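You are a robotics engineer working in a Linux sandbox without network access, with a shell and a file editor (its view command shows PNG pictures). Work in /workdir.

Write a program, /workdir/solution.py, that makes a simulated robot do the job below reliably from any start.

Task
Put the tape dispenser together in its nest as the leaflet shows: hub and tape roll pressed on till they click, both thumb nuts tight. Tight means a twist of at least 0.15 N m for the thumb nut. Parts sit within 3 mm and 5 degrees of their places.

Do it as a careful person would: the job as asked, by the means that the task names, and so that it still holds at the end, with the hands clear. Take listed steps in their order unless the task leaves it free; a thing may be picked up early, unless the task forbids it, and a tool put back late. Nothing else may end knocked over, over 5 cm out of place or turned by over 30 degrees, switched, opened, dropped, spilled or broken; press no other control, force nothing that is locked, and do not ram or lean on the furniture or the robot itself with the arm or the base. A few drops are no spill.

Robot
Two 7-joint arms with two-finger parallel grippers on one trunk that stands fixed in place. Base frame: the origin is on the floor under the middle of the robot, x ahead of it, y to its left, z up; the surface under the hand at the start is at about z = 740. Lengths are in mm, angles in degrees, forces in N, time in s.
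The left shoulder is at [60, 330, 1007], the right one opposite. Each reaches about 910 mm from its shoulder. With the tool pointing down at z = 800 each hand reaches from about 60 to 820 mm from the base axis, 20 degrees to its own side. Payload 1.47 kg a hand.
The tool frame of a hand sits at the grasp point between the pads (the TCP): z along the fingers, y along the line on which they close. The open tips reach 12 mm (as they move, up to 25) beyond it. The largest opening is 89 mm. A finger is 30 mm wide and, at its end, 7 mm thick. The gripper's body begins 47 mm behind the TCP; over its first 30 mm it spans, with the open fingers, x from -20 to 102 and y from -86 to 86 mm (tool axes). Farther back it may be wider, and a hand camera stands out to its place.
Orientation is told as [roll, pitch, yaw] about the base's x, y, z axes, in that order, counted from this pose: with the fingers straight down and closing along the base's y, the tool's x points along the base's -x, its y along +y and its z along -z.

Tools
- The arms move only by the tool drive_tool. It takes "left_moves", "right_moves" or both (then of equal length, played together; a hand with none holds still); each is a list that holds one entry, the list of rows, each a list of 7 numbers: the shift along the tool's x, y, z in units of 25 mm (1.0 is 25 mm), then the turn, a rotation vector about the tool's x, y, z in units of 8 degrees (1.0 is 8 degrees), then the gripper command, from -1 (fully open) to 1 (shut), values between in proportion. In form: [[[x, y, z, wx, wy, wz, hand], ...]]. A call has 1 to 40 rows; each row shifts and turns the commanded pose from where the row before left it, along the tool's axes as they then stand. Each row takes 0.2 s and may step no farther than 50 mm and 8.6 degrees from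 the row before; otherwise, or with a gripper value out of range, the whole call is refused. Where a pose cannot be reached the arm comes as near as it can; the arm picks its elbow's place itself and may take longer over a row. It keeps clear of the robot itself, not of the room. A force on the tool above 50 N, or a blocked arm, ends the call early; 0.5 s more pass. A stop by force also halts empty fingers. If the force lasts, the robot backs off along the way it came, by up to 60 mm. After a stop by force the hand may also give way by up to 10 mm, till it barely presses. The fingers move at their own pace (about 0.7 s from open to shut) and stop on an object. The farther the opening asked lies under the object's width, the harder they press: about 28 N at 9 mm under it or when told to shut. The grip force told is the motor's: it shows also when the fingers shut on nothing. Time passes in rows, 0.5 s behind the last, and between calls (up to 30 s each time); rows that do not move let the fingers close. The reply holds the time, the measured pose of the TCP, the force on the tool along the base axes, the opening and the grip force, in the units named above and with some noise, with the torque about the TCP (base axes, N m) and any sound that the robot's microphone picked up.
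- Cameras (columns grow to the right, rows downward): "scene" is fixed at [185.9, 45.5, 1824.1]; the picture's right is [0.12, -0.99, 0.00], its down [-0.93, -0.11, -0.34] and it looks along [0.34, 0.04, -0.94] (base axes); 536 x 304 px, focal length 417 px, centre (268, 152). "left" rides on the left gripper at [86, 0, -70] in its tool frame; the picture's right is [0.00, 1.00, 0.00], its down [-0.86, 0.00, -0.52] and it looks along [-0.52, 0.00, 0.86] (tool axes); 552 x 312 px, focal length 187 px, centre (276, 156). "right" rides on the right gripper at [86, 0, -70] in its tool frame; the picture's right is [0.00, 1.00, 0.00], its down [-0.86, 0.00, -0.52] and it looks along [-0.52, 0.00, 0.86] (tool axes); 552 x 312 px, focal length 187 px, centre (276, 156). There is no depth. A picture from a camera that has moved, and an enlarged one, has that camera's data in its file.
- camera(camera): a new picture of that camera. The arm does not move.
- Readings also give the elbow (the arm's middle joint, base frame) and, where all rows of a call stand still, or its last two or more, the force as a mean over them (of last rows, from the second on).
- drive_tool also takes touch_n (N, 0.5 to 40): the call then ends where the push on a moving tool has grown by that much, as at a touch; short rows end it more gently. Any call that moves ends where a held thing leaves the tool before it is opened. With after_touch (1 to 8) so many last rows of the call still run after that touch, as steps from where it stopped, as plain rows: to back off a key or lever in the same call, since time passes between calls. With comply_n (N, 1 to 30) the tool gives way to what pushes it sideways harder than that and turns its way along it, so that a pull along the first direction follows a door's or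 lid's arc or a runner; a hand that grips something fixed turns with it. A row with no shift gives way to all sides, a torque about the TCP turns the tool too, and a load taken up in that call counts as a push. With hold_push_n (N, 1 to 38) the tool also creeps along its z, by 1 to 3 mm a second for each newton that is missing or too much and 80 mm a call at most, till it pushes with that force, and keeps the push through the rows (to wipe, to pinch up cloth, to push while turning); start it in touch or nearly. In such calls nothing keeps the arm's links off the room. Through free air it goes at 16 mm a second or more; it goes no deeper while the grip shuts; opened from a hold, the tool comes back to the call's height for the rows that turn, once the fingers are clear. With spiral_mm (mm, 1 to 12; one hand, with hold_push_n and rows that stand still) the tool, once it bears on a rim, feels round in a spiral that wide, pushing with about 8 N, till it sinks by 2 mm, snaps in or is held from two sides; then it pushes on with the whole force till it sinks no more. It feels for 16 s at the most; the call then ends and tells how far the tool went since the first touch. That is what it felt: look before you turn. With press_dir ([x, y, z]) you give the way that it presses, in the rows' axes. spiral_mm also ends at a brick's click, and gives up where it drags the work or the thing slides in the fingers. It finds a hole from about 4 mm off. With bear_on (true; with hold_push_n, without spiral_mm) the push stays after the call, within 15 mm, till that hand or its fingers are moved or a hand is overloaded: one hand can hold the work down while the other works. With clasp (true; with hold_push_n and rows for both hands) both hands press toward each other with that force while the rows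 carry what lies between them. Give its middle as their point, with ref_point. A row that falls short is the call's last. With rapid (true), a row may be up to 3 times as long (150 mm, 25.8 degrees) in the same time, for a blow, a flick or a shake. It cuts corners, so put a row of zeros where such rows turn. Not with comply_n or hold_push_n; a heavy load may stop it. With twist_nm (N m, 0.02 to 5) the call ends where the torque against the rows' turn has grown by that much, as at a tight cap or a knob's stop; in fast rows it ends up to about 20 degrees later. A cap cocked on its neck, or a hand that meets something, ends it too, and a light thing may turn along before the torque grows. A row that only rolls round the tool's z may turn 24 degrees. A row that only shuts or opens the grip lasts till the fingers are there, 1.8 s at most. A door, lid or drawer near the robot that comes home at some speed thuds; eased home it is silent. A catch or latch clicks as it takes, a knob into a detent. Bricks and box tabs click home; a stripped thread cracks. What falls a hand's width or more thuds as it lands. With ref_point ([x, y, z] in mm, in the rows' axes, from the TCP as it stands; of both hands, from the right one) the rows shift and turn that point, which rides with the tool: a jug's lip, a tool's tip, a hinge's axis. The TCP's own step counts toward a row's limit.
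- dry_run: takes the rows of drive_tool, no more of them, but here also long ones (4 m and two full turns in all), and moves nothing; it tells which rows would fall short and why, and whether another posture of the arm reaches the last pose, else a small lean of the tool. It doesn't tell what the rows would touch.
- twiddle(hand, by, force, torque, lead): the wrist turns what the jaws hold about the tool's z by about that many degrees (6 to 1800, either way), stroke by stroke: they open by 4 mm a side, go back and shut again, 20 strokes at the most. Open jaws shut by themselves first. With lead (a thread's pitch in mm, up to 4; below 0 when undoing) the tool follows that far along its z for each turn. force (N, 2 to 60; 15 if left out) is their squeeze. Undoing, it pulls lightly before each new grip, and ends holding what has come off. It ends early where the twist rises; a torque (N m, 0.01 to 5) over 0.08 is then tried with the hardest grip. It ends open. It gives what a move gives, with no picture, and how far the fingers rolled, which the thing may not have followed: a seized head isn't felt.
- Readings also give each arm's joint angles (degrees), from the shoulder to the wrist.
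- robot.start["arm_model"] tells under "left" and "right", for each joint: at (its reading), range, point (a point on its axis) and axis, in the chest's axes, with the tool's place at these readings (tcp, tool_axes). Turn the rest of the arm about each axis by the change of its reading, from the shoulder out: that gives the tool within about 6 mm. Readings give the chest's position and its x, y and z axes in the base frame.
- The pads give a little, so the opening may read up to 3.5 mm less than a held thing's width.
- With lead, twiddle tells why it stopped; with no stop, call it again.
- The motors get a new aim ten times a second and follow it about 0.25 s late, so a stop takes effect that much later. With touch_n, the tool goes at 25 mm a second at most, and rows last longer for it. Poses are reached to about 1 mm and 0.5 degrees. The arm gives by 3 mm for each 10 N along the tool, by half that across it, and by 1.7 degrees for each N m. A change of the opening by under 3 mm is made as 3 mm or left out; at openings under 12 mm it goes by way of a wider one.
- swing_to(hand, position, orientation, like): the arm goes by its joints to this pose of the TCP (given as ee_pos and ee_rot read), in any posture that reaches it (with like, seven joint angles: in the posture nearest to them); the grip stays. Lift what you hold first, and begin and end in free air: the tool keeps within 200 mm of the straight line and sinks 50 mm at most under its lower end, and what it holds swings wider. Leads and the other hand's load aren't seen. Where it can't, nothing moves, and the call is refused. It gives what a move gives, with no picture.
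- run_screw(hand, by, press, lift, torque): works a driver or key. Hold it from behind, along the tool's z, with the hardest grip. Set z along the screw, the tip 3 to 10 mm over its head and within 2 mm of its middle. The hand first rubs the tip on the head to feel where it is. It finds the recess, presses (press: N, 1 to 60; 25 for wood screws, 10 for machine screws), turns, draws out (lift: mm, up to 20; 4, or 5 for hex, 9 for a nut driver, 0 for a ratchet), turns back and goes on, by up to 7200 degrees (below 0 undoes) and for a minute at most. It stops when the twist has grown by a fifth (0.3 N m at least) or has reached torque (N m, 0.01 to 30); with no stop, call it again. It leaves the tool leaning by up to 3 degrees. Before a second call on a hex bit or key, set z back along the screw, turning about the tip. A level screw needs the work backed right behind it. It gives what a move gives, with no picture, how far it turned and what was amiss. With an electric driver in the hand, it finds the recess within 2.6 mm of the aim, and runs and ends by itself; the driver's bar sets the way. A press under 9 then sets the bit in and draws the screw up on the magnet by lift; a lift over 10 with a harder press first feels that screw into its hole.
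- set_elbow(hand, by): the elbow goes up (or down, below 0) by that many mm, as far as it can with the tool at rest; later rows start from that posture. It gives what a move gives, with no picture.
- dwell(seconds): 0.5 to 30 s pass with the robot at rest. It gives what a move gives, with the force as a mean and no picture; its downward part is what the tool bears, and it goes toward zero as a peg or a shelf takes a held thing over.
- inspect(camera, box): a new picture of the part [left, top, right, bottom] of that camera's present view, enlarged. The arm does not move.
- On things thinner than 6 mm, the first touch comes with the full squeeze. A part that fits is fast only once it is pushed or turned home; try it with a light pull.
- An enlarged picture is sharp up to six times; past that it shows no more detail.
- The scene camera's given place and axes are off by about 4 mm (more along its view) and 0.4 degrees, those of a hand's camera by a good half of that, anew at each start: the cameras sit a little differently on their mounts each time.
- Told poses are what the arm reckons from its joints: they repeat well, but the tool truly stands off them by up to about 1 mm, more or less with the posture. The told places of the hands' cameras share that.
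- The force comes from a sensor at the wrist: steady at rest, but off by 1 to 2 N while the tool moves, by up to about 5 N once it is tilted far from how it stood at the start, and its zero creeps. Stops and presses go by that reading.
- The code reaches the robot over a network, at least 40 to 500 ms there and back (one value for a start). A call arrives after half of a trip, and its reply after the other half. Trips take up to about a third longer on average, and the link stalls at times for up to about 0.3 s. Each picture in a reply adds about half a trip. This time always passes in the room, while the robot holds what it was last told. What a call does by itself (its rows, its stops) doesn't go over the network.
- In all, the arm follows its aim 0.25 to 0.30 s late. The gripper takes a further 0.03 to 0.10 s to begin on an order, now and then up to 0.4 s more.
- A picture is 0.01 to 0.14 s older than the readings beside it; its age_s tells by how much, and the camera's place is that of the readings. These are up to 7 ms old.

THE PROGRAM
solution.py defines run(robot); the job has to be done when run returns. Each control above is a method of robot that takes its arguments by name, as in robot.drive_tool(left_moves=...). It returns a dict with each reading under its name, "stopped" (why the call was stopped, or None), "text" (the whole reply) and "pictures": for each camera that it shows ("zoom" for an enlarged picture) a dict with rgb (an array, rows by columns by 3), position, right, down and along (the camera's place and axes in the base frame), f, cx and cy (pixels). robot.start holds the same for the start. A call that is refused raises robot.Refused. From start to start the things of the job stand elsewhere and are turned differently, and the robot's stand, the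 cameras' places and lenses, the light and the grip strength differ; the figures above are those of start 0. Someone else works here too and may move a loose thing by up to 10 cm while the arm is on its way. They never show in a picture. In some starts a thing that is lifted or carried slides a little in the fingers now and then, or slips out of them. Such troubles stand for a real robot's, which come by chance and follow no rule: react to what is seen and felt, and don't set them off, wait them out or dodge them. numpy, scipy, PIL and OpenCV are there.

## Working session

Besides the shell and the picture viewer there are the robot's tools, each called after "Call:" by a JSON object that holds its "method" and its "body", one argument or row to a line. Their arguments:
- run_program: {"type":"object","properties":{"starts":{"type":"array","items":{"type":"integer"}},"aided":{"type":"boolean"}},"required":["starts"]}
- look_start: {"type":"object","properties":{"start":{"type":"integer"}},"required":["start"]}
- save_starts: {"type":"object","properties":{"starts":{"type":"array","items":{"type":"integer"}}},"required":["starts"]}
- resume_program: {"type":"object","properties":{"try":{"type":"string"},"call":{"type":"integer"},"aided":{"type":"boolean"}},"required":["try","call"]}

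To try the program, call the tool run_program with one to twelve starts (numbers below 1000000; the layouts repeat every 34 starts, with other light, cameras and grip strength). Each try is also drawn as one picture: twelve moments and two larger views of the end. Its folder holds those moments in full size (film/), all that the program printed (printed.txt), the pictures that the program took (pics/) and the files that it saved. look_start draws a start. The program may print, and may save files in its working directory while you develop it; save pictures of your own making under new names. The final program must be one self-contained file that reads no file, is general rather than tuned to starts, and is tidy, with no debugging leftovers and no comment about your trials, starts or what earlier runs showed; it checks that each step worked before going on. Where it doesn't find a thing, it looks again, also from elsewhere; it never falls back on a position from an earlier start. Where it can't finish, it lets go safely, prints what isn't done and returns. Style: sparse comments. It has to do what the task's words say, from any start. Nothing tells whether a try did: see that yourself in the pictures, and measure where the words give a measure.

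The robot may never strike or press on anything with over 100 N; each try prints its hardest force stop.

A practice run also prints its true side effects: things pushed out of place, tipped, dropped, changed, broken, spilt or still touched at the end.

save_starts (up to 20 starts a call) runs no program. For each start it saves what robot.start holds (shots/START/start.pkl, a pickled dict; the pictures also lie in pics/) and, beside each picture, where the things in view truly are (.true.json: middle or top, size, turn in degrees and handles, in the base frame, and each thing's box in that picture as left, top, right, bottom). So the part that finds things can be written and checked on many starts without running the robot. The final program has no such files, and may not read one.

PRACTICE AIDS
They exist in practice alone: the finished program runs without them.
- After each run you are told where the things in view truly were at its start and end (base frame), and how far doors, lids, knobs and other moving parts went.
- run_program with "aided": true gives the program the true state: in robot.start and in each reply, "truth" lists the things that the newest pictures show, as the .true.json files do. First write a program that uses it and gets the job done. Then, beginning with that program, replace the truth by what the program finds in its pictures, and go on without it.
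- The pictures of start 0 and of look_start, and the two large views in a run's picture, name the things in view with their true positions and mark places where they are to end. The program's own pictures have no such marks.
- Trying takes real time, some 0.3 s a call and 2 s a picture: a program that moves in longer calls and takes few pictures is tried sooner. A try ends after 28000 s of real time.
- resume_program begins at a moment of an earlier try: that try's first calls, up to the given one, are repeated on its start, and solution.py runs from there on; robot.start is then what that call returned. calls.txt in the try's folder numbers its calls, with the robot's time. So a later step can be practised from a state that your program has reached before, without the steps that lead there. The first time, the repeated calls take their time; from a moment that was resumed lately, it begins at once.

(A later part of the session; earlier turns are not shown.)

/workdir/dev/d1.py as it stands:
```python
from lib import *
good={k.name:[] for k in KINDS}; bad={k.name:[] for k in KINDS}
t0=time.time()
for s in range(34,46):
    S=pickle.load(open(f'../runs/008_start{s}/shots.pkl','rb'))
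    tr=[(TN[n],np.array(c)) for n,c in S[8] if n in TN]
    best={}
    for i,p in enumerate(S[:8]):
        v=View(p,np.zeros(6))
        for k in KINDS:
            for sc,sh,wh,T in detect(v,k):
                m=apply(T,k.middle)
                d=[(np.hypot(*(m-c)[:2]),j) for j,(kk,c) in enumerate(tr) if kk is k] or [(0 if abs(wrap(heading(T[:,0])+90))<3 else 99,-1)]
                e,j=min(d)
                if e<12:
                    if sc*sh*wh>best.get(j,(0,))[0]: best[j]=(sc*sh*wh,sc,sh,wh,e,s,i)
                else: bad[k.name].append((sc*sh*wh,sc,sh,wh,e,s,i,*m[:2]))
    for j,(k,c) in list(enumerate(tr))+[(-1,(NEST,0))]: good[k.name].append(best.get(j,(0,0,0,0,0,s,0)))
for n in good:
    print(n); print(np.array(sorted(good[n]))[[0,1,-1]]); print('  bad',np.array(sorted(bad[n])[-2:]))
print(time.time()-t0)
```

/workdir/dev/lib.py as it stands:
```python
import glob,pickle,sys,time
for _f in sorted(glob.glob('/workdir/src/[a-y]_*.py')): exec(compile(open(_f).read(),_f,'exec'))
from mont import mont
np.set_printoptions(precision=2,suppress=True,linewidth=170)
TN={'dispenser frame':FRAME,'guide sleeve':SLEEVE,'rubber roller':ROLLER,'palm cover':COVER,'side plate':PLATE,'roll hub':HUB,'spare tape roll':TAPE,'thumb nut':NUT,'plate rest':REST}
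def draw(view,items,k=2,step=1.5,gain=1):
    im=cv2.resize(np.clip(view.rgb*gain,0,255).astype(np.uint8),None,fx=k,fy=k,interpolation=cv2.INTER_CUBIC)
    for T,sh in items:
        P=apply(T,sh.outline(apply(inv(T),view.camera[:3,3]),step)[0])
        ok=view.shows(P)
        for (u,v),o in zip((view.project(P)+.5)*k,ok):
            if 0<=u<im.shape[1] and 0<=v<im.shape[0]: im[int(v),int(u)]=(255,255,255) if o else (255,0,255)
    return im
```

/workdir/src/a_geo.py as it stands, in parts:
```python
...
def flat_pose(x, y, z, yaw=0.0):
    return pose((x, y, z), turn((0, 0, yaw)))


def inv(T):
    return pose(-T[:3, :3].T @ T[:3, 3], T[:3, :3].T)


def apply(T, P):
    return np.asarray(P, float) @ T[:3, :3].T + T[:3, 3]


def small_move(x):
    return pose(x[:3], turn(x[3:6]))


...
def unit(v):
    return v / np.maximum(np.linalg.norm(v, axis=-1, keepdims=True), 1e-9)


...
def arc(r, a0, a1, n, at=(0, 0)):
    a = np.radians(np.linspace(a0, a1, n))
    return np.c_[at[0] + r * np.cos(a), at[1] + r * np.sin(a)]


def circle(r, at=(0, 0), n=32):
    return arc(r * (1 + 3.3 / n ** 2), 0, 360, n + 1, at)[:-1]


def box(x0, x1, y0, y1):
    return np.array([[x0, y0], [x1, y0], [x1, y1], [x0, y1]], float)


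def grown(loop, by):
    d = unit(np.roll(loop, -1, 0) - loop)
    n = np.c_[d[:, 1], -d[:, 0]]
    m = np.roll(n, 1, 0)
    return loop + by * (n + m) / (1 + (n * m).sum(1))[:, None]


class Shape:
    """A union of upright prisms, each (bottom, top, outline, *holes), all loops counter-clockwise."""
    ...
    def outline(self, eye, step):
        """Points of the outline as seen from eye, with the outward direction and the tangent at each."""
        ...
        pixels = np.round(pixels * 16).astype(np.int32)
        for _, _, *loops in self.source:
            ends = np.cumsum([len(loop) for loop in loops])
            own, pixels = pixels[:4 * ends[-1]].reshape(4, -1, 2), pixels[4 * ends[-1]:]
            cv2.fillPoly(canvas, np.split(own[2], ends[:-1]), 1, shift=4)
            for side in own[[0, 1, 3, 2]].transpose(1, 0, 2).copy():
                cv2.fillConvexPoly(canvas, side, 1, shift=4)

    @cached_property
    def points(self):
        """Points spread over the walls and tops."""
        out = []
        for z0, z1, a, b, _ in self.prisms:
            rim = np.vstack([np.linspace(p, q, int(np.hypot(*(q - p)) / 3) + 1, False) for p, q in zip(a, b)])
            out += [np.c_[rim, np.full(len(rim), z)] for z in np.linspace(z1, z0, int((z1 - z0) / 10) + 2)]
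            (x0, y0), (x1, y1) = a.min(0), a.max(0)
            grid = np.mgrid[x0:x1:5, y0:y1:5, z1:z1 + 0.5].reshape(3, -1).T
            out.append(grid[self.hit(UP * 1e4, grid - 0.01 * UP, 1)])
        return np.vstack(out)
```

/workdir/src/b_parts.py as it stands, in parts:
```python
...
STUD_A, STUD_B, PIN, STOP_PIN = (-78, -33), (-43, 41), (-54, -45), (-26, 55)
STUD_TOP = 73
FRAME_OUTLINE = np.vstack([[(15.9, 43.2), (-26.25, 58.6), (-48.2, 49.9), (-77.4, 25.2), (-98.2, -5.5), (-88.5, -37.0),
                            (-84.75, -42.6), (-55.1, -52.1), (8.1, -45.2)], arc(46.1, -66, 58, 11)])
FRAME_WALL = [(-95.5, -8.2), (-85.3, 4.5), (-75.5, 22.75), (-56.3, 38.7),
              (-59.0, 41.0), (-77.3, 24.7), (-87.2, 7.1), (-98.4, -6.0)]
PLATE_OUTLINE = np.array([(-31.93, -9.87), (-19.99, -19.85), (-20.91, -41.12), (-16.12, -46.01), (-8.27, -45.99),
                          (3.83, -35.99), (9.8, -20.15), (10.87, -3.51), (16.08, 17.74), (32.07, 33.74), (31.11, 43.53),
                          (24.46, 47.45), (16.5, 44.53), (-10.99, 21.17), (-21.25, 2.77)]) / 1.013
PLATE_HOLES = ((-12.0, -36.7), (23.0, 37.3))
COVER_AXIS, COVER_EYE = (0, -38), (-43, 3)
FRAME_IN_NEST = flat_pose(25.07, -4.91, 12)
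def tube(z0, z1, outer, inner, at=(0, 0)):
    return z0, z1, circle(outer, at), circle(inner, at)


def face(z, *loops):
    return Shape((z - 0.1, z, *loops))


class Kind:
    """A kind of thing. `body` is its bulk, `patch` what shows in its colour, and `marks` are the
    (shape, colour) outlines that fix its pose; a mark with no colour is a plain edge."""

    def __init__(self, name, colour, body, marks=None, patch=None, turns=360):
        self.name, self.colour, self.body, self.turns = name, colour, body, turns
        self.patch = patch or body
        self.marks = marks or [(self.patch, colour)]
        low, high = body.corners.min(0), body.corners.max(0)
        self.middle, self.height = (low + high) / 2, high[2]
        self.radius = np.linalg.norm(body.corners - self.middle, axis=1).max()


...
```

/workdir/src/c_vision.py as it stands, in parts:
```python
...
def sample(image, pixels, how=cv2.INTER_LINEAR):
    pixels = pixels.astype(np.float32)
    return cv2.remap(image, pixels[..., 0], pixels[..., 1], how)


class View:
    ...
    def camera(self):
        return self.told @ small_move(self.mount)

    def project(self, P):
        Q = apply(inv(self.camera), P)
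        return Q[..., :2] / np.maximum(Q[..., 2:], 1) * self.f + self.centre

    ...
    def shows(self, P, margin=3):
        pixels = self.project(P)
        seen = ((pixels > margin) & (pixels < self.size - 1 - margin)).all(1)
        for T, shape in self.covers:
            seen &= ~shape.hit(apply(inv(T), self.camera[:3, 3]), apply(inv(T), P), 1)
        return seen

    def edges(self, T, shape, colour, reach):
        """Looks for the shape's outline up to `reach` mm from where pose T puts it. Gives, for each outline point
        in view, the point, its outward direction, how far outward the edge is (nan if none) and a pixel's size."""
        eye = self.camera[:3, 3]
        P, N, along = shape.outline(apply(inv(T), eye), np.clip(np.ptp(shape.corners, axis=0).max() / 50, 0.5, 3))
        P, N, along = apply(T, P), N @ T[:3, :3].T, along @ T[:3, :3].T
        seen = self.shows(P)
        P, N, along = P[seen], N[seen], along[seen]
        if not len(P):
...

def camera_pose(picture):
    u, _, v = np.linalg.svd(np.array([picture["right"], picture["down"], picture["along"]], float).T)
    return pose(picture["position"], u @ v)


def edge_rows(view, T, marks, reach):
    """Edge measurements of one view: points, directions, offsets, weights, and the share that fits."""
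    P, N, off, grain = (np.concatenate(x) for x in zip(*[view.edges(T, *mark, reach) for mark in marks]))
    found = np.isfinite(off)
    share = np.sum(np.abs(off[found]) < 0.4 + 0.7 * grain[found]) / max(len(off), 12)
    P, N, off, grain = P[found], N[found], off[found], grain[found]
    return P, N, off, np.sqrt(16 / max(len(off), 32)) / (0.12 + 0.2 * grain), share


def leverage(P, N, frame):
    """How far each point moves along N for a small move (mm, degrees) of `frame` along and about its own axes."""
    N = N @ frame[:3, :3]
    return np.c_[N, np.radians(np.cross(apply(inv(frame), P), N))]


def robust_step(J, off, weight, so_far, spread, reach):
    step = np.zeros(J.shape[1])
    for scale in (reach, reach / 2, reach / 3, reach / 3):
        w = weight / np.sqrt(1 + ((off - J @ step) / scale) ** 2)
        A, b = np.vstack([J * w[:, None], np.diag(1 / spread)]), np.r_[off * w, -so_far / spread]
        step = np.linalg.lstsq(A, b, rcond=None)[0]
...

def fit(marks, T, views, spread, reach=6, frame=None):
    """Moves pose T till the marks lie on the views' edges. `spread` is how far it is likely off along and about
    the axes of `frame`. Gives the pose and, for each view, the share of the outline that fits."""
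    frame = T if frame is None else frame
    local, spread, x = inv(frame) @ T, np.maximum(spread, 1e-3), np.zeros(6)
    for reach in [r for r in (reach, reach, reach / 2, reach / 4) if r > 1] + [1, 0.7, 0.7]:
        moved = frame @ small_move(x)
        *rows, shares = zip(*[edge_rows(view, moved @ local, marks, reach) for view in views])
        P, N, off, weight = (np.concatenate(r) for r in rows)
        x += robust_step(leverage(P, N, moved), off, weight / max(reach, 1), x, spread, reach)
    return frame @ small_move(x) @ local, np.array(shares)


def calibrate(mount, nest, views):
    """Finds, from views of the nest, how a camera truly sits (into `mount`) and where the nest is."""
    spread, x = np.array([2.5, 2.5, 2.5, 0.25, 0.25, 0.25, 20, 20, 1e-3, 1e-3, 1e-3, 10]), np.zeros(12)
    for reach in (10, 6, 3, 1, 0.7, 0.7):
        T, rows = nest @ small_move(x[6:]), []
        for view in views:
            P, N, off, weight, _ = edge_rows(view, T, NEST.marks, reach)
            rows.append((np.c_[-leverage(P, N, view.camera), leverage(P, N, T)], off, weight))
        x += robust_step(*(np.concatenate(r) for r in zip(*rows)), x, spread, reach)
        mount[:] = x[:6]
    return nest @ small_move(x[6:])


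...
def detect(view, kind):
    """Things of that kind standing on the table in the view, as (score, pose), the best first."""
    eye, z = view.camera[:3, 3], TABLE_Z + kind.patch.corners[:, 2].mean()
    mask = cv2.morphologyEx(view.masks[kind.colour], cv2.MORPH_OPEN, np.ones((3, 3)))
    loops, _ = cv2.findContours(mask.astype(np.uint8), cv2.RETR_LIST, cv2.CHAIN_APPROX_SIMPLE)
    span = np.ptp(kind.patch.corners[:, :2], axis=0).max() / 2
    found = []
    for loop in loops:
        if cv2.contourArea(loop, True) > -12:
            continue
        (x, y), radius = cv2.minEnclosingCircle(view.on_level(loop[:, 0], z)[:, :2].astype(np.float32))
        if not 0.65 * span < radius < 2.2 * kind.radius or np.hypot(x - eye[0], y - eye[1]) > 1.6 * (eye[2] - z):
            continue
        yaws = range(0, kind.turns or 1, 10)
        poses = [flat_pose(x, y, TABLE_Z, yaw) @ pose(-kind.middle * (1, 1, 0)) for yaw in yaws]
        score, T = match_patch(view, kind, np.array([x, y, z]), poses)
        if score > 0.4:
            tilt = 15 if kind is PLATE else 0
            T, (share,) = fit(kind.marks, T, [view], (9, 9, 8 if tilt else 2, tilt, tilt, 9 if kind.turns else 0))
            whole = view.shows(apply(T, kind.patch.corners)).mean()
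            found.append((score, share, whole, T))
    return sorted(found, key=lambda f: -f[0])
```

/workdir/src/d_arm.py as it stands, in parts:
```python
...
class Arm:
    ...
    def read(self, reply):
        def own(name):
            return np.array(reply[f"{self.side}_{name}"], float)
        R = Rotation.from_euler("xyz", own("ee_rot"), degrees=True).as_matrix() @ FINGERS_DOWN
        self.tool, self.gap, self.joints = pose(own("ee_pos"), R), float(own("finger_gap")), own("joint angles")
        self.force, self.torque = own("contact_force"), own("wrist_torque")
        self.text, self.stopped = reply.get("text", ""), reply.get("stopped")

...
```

View /workdir/dev/a.png

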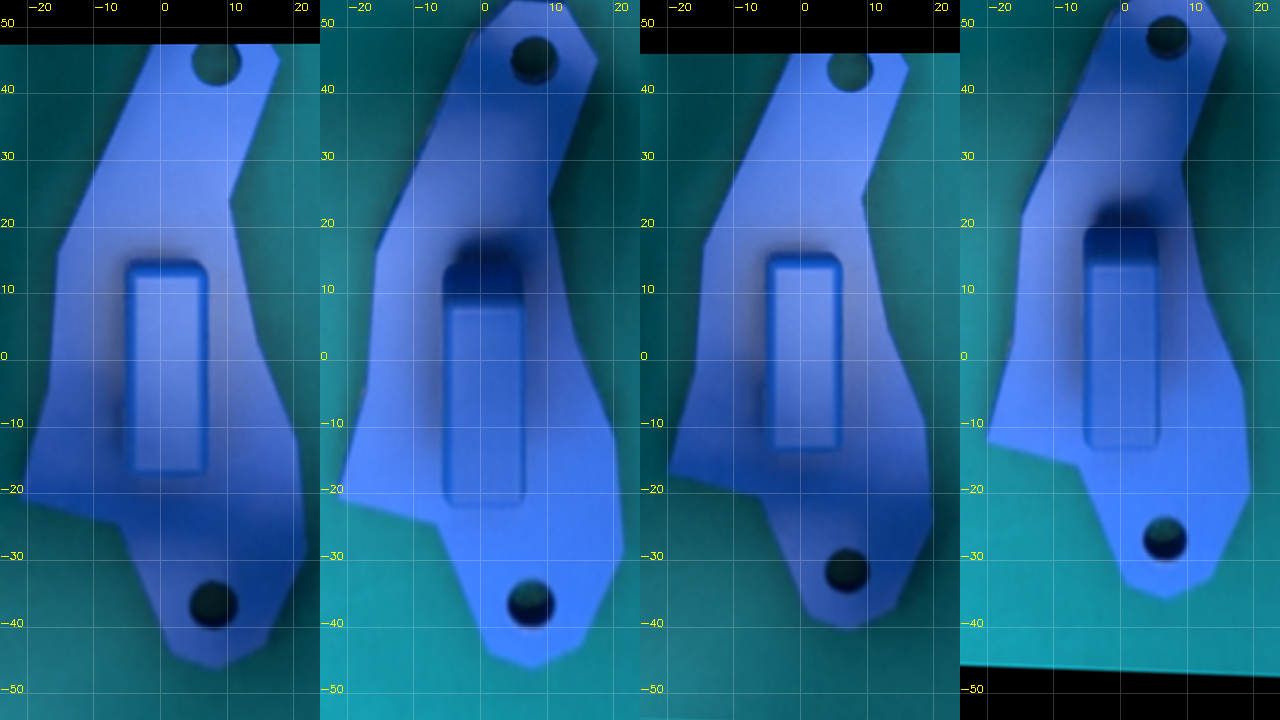

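```bash
cd /workdir && python - <<'E'
s=open('src/b_parts.py').read()
a=s.index('class Kind:')
s=s[:a]+'''LIGHT, DARK, PLAIN = 1, -1, 0


class Kind:
    """A kind of thing. `body` is its bulk and `patch` what shows in its colour. `marks` are the outlines that
    fix its pose, each with what lies inside it: a colour, or LIGHT, DARK or PLAIN for a bare edge."""

    def __init__(self, name, colour, body, marks=None, patch=None, turns=0):
        self.name, self.colour, self.body, self.turns = name, colour, body, turns
        self.patch = patch or body
        self.marks = marks or [(self.patch, colour)]
        low, high = body.corners.min(0), body.corners.max(0)
        self.middle, self.height = (low + high) / 2, high[2]
        self.radius = np.linalg.norm(body.corners - self.middle, axis=1).max()


BOARD = box(-99.9, 99.9, -79.9, 79.9)
RIM = [grown(FRAME_OUTLINE, by) + FRAME_IN_NEST[:2, 3] for by in (11.1, 0.7)]
NEST = Kind("nest", "wood", Shape((0, 12, BOARD), (12, 17, *RIM)), turns=360,
            marks=[(face(12, BOARD), "wood")], patch=face(12, BOARD, RIM[0]) + face(12, RIM[1]))
REST = Kind("plate rest", "wood", turns=180,
            body=Shape((0, 4, box(-30, 30, -45, 45)), (4, 14, box(-30, 30, -26, -18)), (4, 14, box(-30, 30, 18, 26))))

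FRAME_PLASTIC = Shape((5, 57, FRAME_WALL), (5, 41, circle(5, n=12)), (5, 20, circle(2.5, STOP_PIN, 8)))
FRAME_STEEL = Shape((5, 55, circle(2.5, PIN, 12)),
                    *[(5, z, circle(r, at, 12)) for at in (STUD_A, STUD_B) for z, r in ((57, 4), (STUD_TOP, 3))])
FRAME = Kind("frame", "orange", Shape((0, 5, FRAME_OUTLINE)) + FRAME_PLASTIC + FRAME_STEEL, turns=360,
             patch=Shape((0, 5, FRAME_OUTLINE)) + FRAME_PLASTIC)
NESTED_FRAME_MARKS = [(face(5, FRAME_OUTLINE) + FRAME_PLASTIC, "orange")]

HUB_STEPS = ((0, 2, 42.1), (2, 32, 37.3), (32, 35, 36.5), (35, 38, 35.7))
HUB = Kind("hub", "orange", Shape(*[tube(*step, 34) for step in HUB_STEPS], (0, 38, circle(10))),
           marks=[(Shape(*[(z0, z1, circle(r)) for z0, z1, r in HUB_STEPS]), "orange"), (face(38, circle(33.95)), DARK),
                  (face(37.8, circle(9.85)), LIGHT), (face(36.9, circle(5.15)), DARK)])
TAPE = Kind("tape roll", "yellow", Shape(tube(0, 48, 49.4, 38)), patch=face(48, circle(49.2), circle(40.7)),
            marks=[(face(48, circle(49.2)), PLAIN), (face(48, circle(40.7)), PLAIN)])
SLEEVE = Kind("guide sleeve", "grey", Shape((0, 50, circle(6.5))), patch=face(50, circle(7)),
              marks=[(Shape((0.5, 49.5, circle(6.45))), PLAIN), (face(50, circle(6.15)), LIGHT),
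                     (face(50, circle(3.93)), DARK)])
ROLLER = Kind("rubber roller", "grey", Shape((0, 50, circle(14))),
              marks=[(Shape((0.4, 49.7, circle(13.95))), PLAIN), (face(48.8, circle(4.32)), DARK)])
COVER_WALL = np.vstack([arc(56, 23.5, 130.7, 20, COVER_AXIS), arc(53.2, 130.7, 23.5, 20, COVER_AXIS)])
COVER = Kind("palm cover", "blue", Shape((0, 50, COVER_WALL), (0, 50, circle(7.35, COVER_EYE))), turns=360)
RIB_MIDDLE, RIB_HEADING = (-3.0, 0.5), 64.7
RIB = apply(flat_pose(*RIB_MIDDLE, 0, RIB_HEADING), np.c_[box(-15, 15, -6, 6), np.zeros(4)])[:, :2]
PLATE = Kind("side plate", "blue", Shape((0, 4, PLATE_OUTLINE), (4, 13, RIB)), turns=360,
             marks=[(face(4, PLATE_OUTLINE) + Shape((4, 13, RIB)), "blue"),
                    (Shape(*[(3.7, 3.8, circle(3.6, hole)) for hole in PLATE_HOLES]), PLAIN)])
NUT = Kind("thumb nut", "grey", Shape((0, 12, circle(11.5))),
           marks=[(Shape((2.2, 11.4, circle(11.4))), PLAIN), (face(12, circle(3.2)), DARK)])
KINDS = (NEST, REST, FRAME, HUB, TAPE, SLEEVE, ROLLER, COVER, PLATE, NUT)
'''
open('src/b_parts.py','w').write(s)

s=open('src/c_vision.py').read()
a=s.index('    def edges(self'); b=s.index('def camera_pose')
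s=s[:a]+'''    @cached_property
    def grain_lines(self):
        """At each pixel the doubled angle of the edge there as a vector, short where it is faint."""
        gx, gy = (cv2.Sobel(self.rgb, -1, *order) for order in ((1, 0), (0, 1)))
        xx, yy, xy = (cv2.GaussianBlur(g.sum(2), (0, 0), 1) for g in (gx * gx, gy * gy, gx * gy))
        return np.dstack([xx - yy, 2 * xy]) / (xx + yy + 4 * np.median(xx + yy) + 1)[..., None]

    def trace(self, T, shape):
        """The shape's outline where it is in view: points, outward directions, their pixels and pixels per mm."""
        step = np.clip(np.ptp(shape.corners, axis=0).max() / 30, 0.5, 3)
        P, N, along = shape.outline(apply(inv(T), self.camera[:3, 3]), step)
        P, N, along = apply(T, P), N @ T[:3, :3].T, along @ T[:3, :3].T
        seen = self.shows(P)
        P, N, along = P[seen], N[seen], along[seen]
        pixels = self.project(P)
        outward, tangent = (self.project(P + 0.1 * N) - pixels) * 10, unit(self.project(P + 0.1 * along) - pixels)
        return P, N, pixels, outward - tangent * (outward * tangent).sum(1)[:, None]

    def edges(self, T, shape, inside, reach):
        """Looks for the shape's outline up to `reach` mm from where pose T puts it. Gives, for each outline point
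        in view, the point, its outward direction, how far outward the edge is (nan if none) and a pixel's size."""
        P, N, pixels, outward = self.trace(T, shape)
        grain = 1 / np.linalg.norm(outward, axis=1)
        if not len(P):
            return P, N, grain, grain
        coloured = inside in self.masks
        half = int(np.clip((reach if coloured else min(reach, 1.2)) / np.median(grain), 2, 60)) + 2
        s = np.arange(-half, half + 0.1, 0.5)
        lines = np.clip(pixels[:, None] + s[:, None] * unit(outward)[:, None], 0, self.size - 1)
        rgb = sample(self.rgb, lines, cv2.INTER_CUBIC)
        change = rgb[:, :-2] - rgb[:, 2:]
        if not coloured:
            drop = change @ (0.7, 0.3, 0) * inside if inside else 0.7 * np.linalg.norm(change, axis=2)
        elif reach > 1:
            member = sample(self.masks[inside], lines)
            drop = 5 * (member[:, :-2] - member[:, 2:])
        else:
            member = sample(self.masks[inside], lines)
            contrast = np.array([[1.0, 0, 0]]) if inside == "wood" else unit(rgb[:, 0] - rgb[:, -1])
            drop = (change * contrast[:, None]).sum(2)
            drop *= (member[:, :len(s) // 2].max(1) > 0.5)[:, None] & (member[:, -1:] < 0.5)
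        peaks = (drop[:, 1:-1] >= np.maximum(drop[:, :-2], drop[:, 2:])) & (drop[:, 1:-1] > 1.5)
        merit = peaks * np.sqrt(np.abs(drop[:, 1:-1])) * (1 - 0.6 * np.abs(s[2:-2]) / half)
        k = merit.argmax(1) + 1
        a, b, c = (drop[np.arange(len(k)), k + j] for j in (-1, 0, 1))
        shift = 0.25 * (a - c) / np.minimum(a - 2 * b + c, -1e-6)
        return P, N, np.where(peaks.any(1), (s[k + 1] + shift) * grain, np.nan), grain


'''+s[b:]
a=s.index('def edge_rows'); b=s.index('def leverage')
s=s[:a]+'''def edge_rows(view, T, marks, reach):
    """Edge measurements of one view: points, directions, offsets, weights, and the share that fits."""
    P, N, off, grain = (np.concatenate(x) for x in zip(*[view.edges(T, *mark, reach) for mark in marks]))
    found = np.isfinite(off)
    share = np.sum(np.abs(off[found]) < 0.3 + 0.7 * grain[found]) / max(len(off), 30)
    P, N, off, grain = P[found], N[found], off[found], grain[found]
    return P, N, off, np.sqrt(16 / max(len(off), 32)) / (0.1 + 0.2 * grain), share


def agreement(marks, T, view, moves):
    """How well the marks run along the view's edges after each of the moves, up to 1."""
    P, _, _, outward = (np.concatenate(x) for x in zip(*[view.trace(T, shape) for shape, _ in marks]))
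    if len(P) < 10:
        return np.zeros(len(moves))
    u, v = unit(outward).T
    lines = sample(view.grain_lines, view.project(P @ moves[:, :3, :3].transpose(0, 2, 1) + moves[:, None, :3, 3]))
    return (lines[..., 0] @ (u * u - v * v) + lines[..., 1] @ (2 * u * v)) / len(P)


'''+s[b:]
a=s.index('def fit('); b=s.index('def calibrate')
s=s[:a]+'''def grid(*spans):
    """All small moves within the spans (mm along, then degrees about three axes), given as (span, step) or 0."""
    axes = [np.arange(-span[0], span[0] + 1e-6, span[1]) if span else [0] for span in (spans + (0,) * 6)[:6]]
    return np.stack(np.meshgrid(*axes), -1).reshape(-1, 6)


def fit(marks, T, views, spread, reach=2, frame=None, tries=None):
    """Moves pose T till the marks lie on the views' edges, starting from the best of `tries`. `spread` is how far
    it is likely off along and about the axes of `frame`. Gives the pose and how well it agrees with each view."""
    frame = T if frame is None else frame
    local, spread, x = inv(frame) @ T, np.maximum(spread, 1e-3), np.zeros(6)
    if tries is not None:
        moves = np.tile(np.eye(4), (len(tries), 1, 1))
        moves[:, :3, 3], moves[:, :3, :3] = tries[:, :3], Rotation.from_rotvec(tries[:, 3:], degrees=True).as_matrix()
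        scores = sum(agreement(marks, T, view, frame @ moves @ inv(frame)) for view in views)
        x += tries[np.argmax(scores - 0.005 * np.log1p((tries / spread) ** 2).sum(1))]
    for reach in [r for r in (reach, reach, reach / 2, reach / 4) if r > 1] + [1, 0.7, 0.7]:
        moved = frame @ small_move(x)
        rows = [edge_rows(view, moved @ local, marks, reach)[:4] for view in views]
        P, N, off, weight = (np.concatenate(r) for r in zip(*rows))
        x += robust_step(leverage(P, N, moved), off, weight / max(reach / 2, 1), x, np.hypot(spread, x / 2), reach)
    T = frame @ small_move(x) @ local
    return T, np.array([agreement(marks, T, view, np.eye(4)[None])[0] for view in views])


'''+s[b:]
a=s.index("            tilt = 15 if kind is PLATE else 0")
s=s[:a]+'''            tilt = 15 if kind is PLATE else 0
            spread = (9, 9, 8 if tilt else 0, tilt, tilt, 9 if kind.turns else 0)
            T, (match,) = fit(kind.marks, T, [view], spread, 6, tries=None if kind.turns else grid((6, 1), (6, 1)))
            whole = view.shows(apply(T, kind.patch.corners)).mean()
            found.append((score, match, whole, T))
    return sorted(found, key=lambda f: -f[0])
'''
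s=s.replace("if score > 0.4:","if score > 0.3:")
open('src/c_vision.py','w').write(s)
E
cd dev && sed -i 's/print(n); print(np.array(sorted(good\[n\]))\[\[0,1,-1\]\]); print(.  bad.,np.array(sorted(bad\[n\])\[-2:\]))/print(n,np.array(sorted(good[n]))[[0,1,-1]].round(2).tolist()); print("    bad",np.array(sorted(bad[n])[-2:]).round(2).tolist())/' d1.py && python d1.py
```

```text
nest [[0.56, 0.67, 0.96, 0.86, 0.0, 38.0, 3.0], [0.56, 0.68, 0.95, 0.86, 0.0, 39.0, 3.0], [0.82, 0.86, 0.96, 1.0, 0.0, 43.0, 1.0]]
    bad []
plate rest [[0.32, 0.5, 0.65, 1.0, 2.1, 37.0, 3.0], [0.59, 0.76, 0.77, 1.0, 2.94, 39.0, 5.0], [0.77, 0.89, 0.87, 1.0, 2.87, 44.0, 5.0]]
    bad [[0.29, 0.58, 0.79, 0.62, 203.21, 35.0, 4.0, 547.36, -58.17], [0.29, 0.58, 0.79, 0.62, 203.21, 35.0, 4.0, 547.36, -58.17]]
frame [[0.63, 0.73, 0.86, 1.0, 1.22, 34.0, 0.0], [0.79, 0.94, 0.84, 1.0, 1.55, 37.0, 0.0], [0.84, 0.94, 0.9, 1.0, 4.52, 38.0, 1.0]]
    bad [[0.21, 0.54, 0.39, 1.0, 179.33, 41.0, 1.0, 491.19, 74.16], [0.39, 0.73, 0.66, 0.81, 13.88, 39.0, 7.0, 514.82, 258.12]]
hub [[0.71, 0.83, 0.94, 0.91, 4.33, 40.0, 4.0], [0.73, 0.79, 0.93, 1.0, 4.42, 39.0, 0.0], [0.82, 0.89, 0.93, 1.0, 0.87, 41.0, 1.0]]
    bad [[0.09, 0.35, 0.27, 0.97, 260.14, 34.0, 1.0, 469.51, 379.25], [0.12, 0.38, 0.31, 1.0, 634.5, 37.0, 7.0, 386.55, 232.77]]
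tape roll [[0.72, 0.73, 0.98, 1.0, 3.85, 45.0, 7.0], [0.79, 0.88, 0.98, 0.92, 6.59, 43.0, 7.0], [0.92, 0.94, 0.98, 1.0, 5.03, 39.0, 4.0]]
    bad []
guide sleeve [[0.37, 0.61, 0.6, 1.0, 0.81, 39.0, 3.0], [0.51, 0.64, 0.79, 1.0, 2.32, 35.0, 2.0], [0.76, 0.9, 0.84, 1.0, 1.91, 42.0, 7.0]]
    bad [[0.35, 0.77, 0.46, 1.0, 401.52, 37.0, 4.0, 414.07, -197.09], [0.4, 0.77, 0.51, 1.0, 342.82, 45.0, 3.0, 729.32, -4.37]]
rubber roller [[0.44, 0.51, 0.88, 1.0, 1.86, 38.0, 0.0], [0.5, 0.57, 0.89, 1.0, 2.94, 34.0, 3.0], [0.7, 0.79, 0.89, 1.0, 4.36, 45.0, 7.0]]
    bad [[0.21, 0.38, 0.55, 1.0, 475.76, 38.0, 5.0, 617.57, -282.56], [0.21, 0.38, 0.55, 1.0, 531.88, 44.0, 6.0, 748.76, -317.58]]
palm cover [[0.62, 0.82, 0.76, 1.0, 2.32, 36.0, 1.0], [0.63, 0.86, 0.73, 1.0, 2.45, 38.0, 1.0], [0.79, 0.93, 0.85, 1.0, 2.66, 42.0, 0.0]]
    bad [[0.3, 0.75, 0.4, 1.0, 98.36, 34.0, 3.0, 746.81, -203.73], [0.32, 0.75, 0.43, 1.0, 438.68, 44.0, 7.0, 372.51, -170.78]]
side plate [[0.6, 0.81, 0.93, 0.79, 4.34, 36.0, 0.0], [0.75, 0.88, 0.86, 1.0, 3.52, 39.0, 6.0], [0.88, 0.96, 0.92, 1.0, 4.71, 38.0, 5.0]]
    bad [[0.34, 0.72, 0.47, 1.0, 166.19, 42.0, 0.0, 512.18, 98.49], [0.38, 0.72, 0.52, 1.0, 130.24, 34.0, 6.0, 711.68, -109.18]]
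thumb nut [[0.47, 0.56, 0.84, 1.0, 4.21, 40.0, 3.0], [0.48, 0.61, 0.79, 1.0, 2.71, 40.0, 4.0], [0.59, 0.7, 0.84, 1.0, 4.75, 39.0, 5.0]]
    bad [[0.43, 0.69, 0.62, 1.0, 482.16, 38.0, 7.0, 459.08, 180.91], [0.45, 0.75, 0.6, 1.0, 457.36, 38.0, 1.0, 447.19, 150.07]]
64.85661554336548
```

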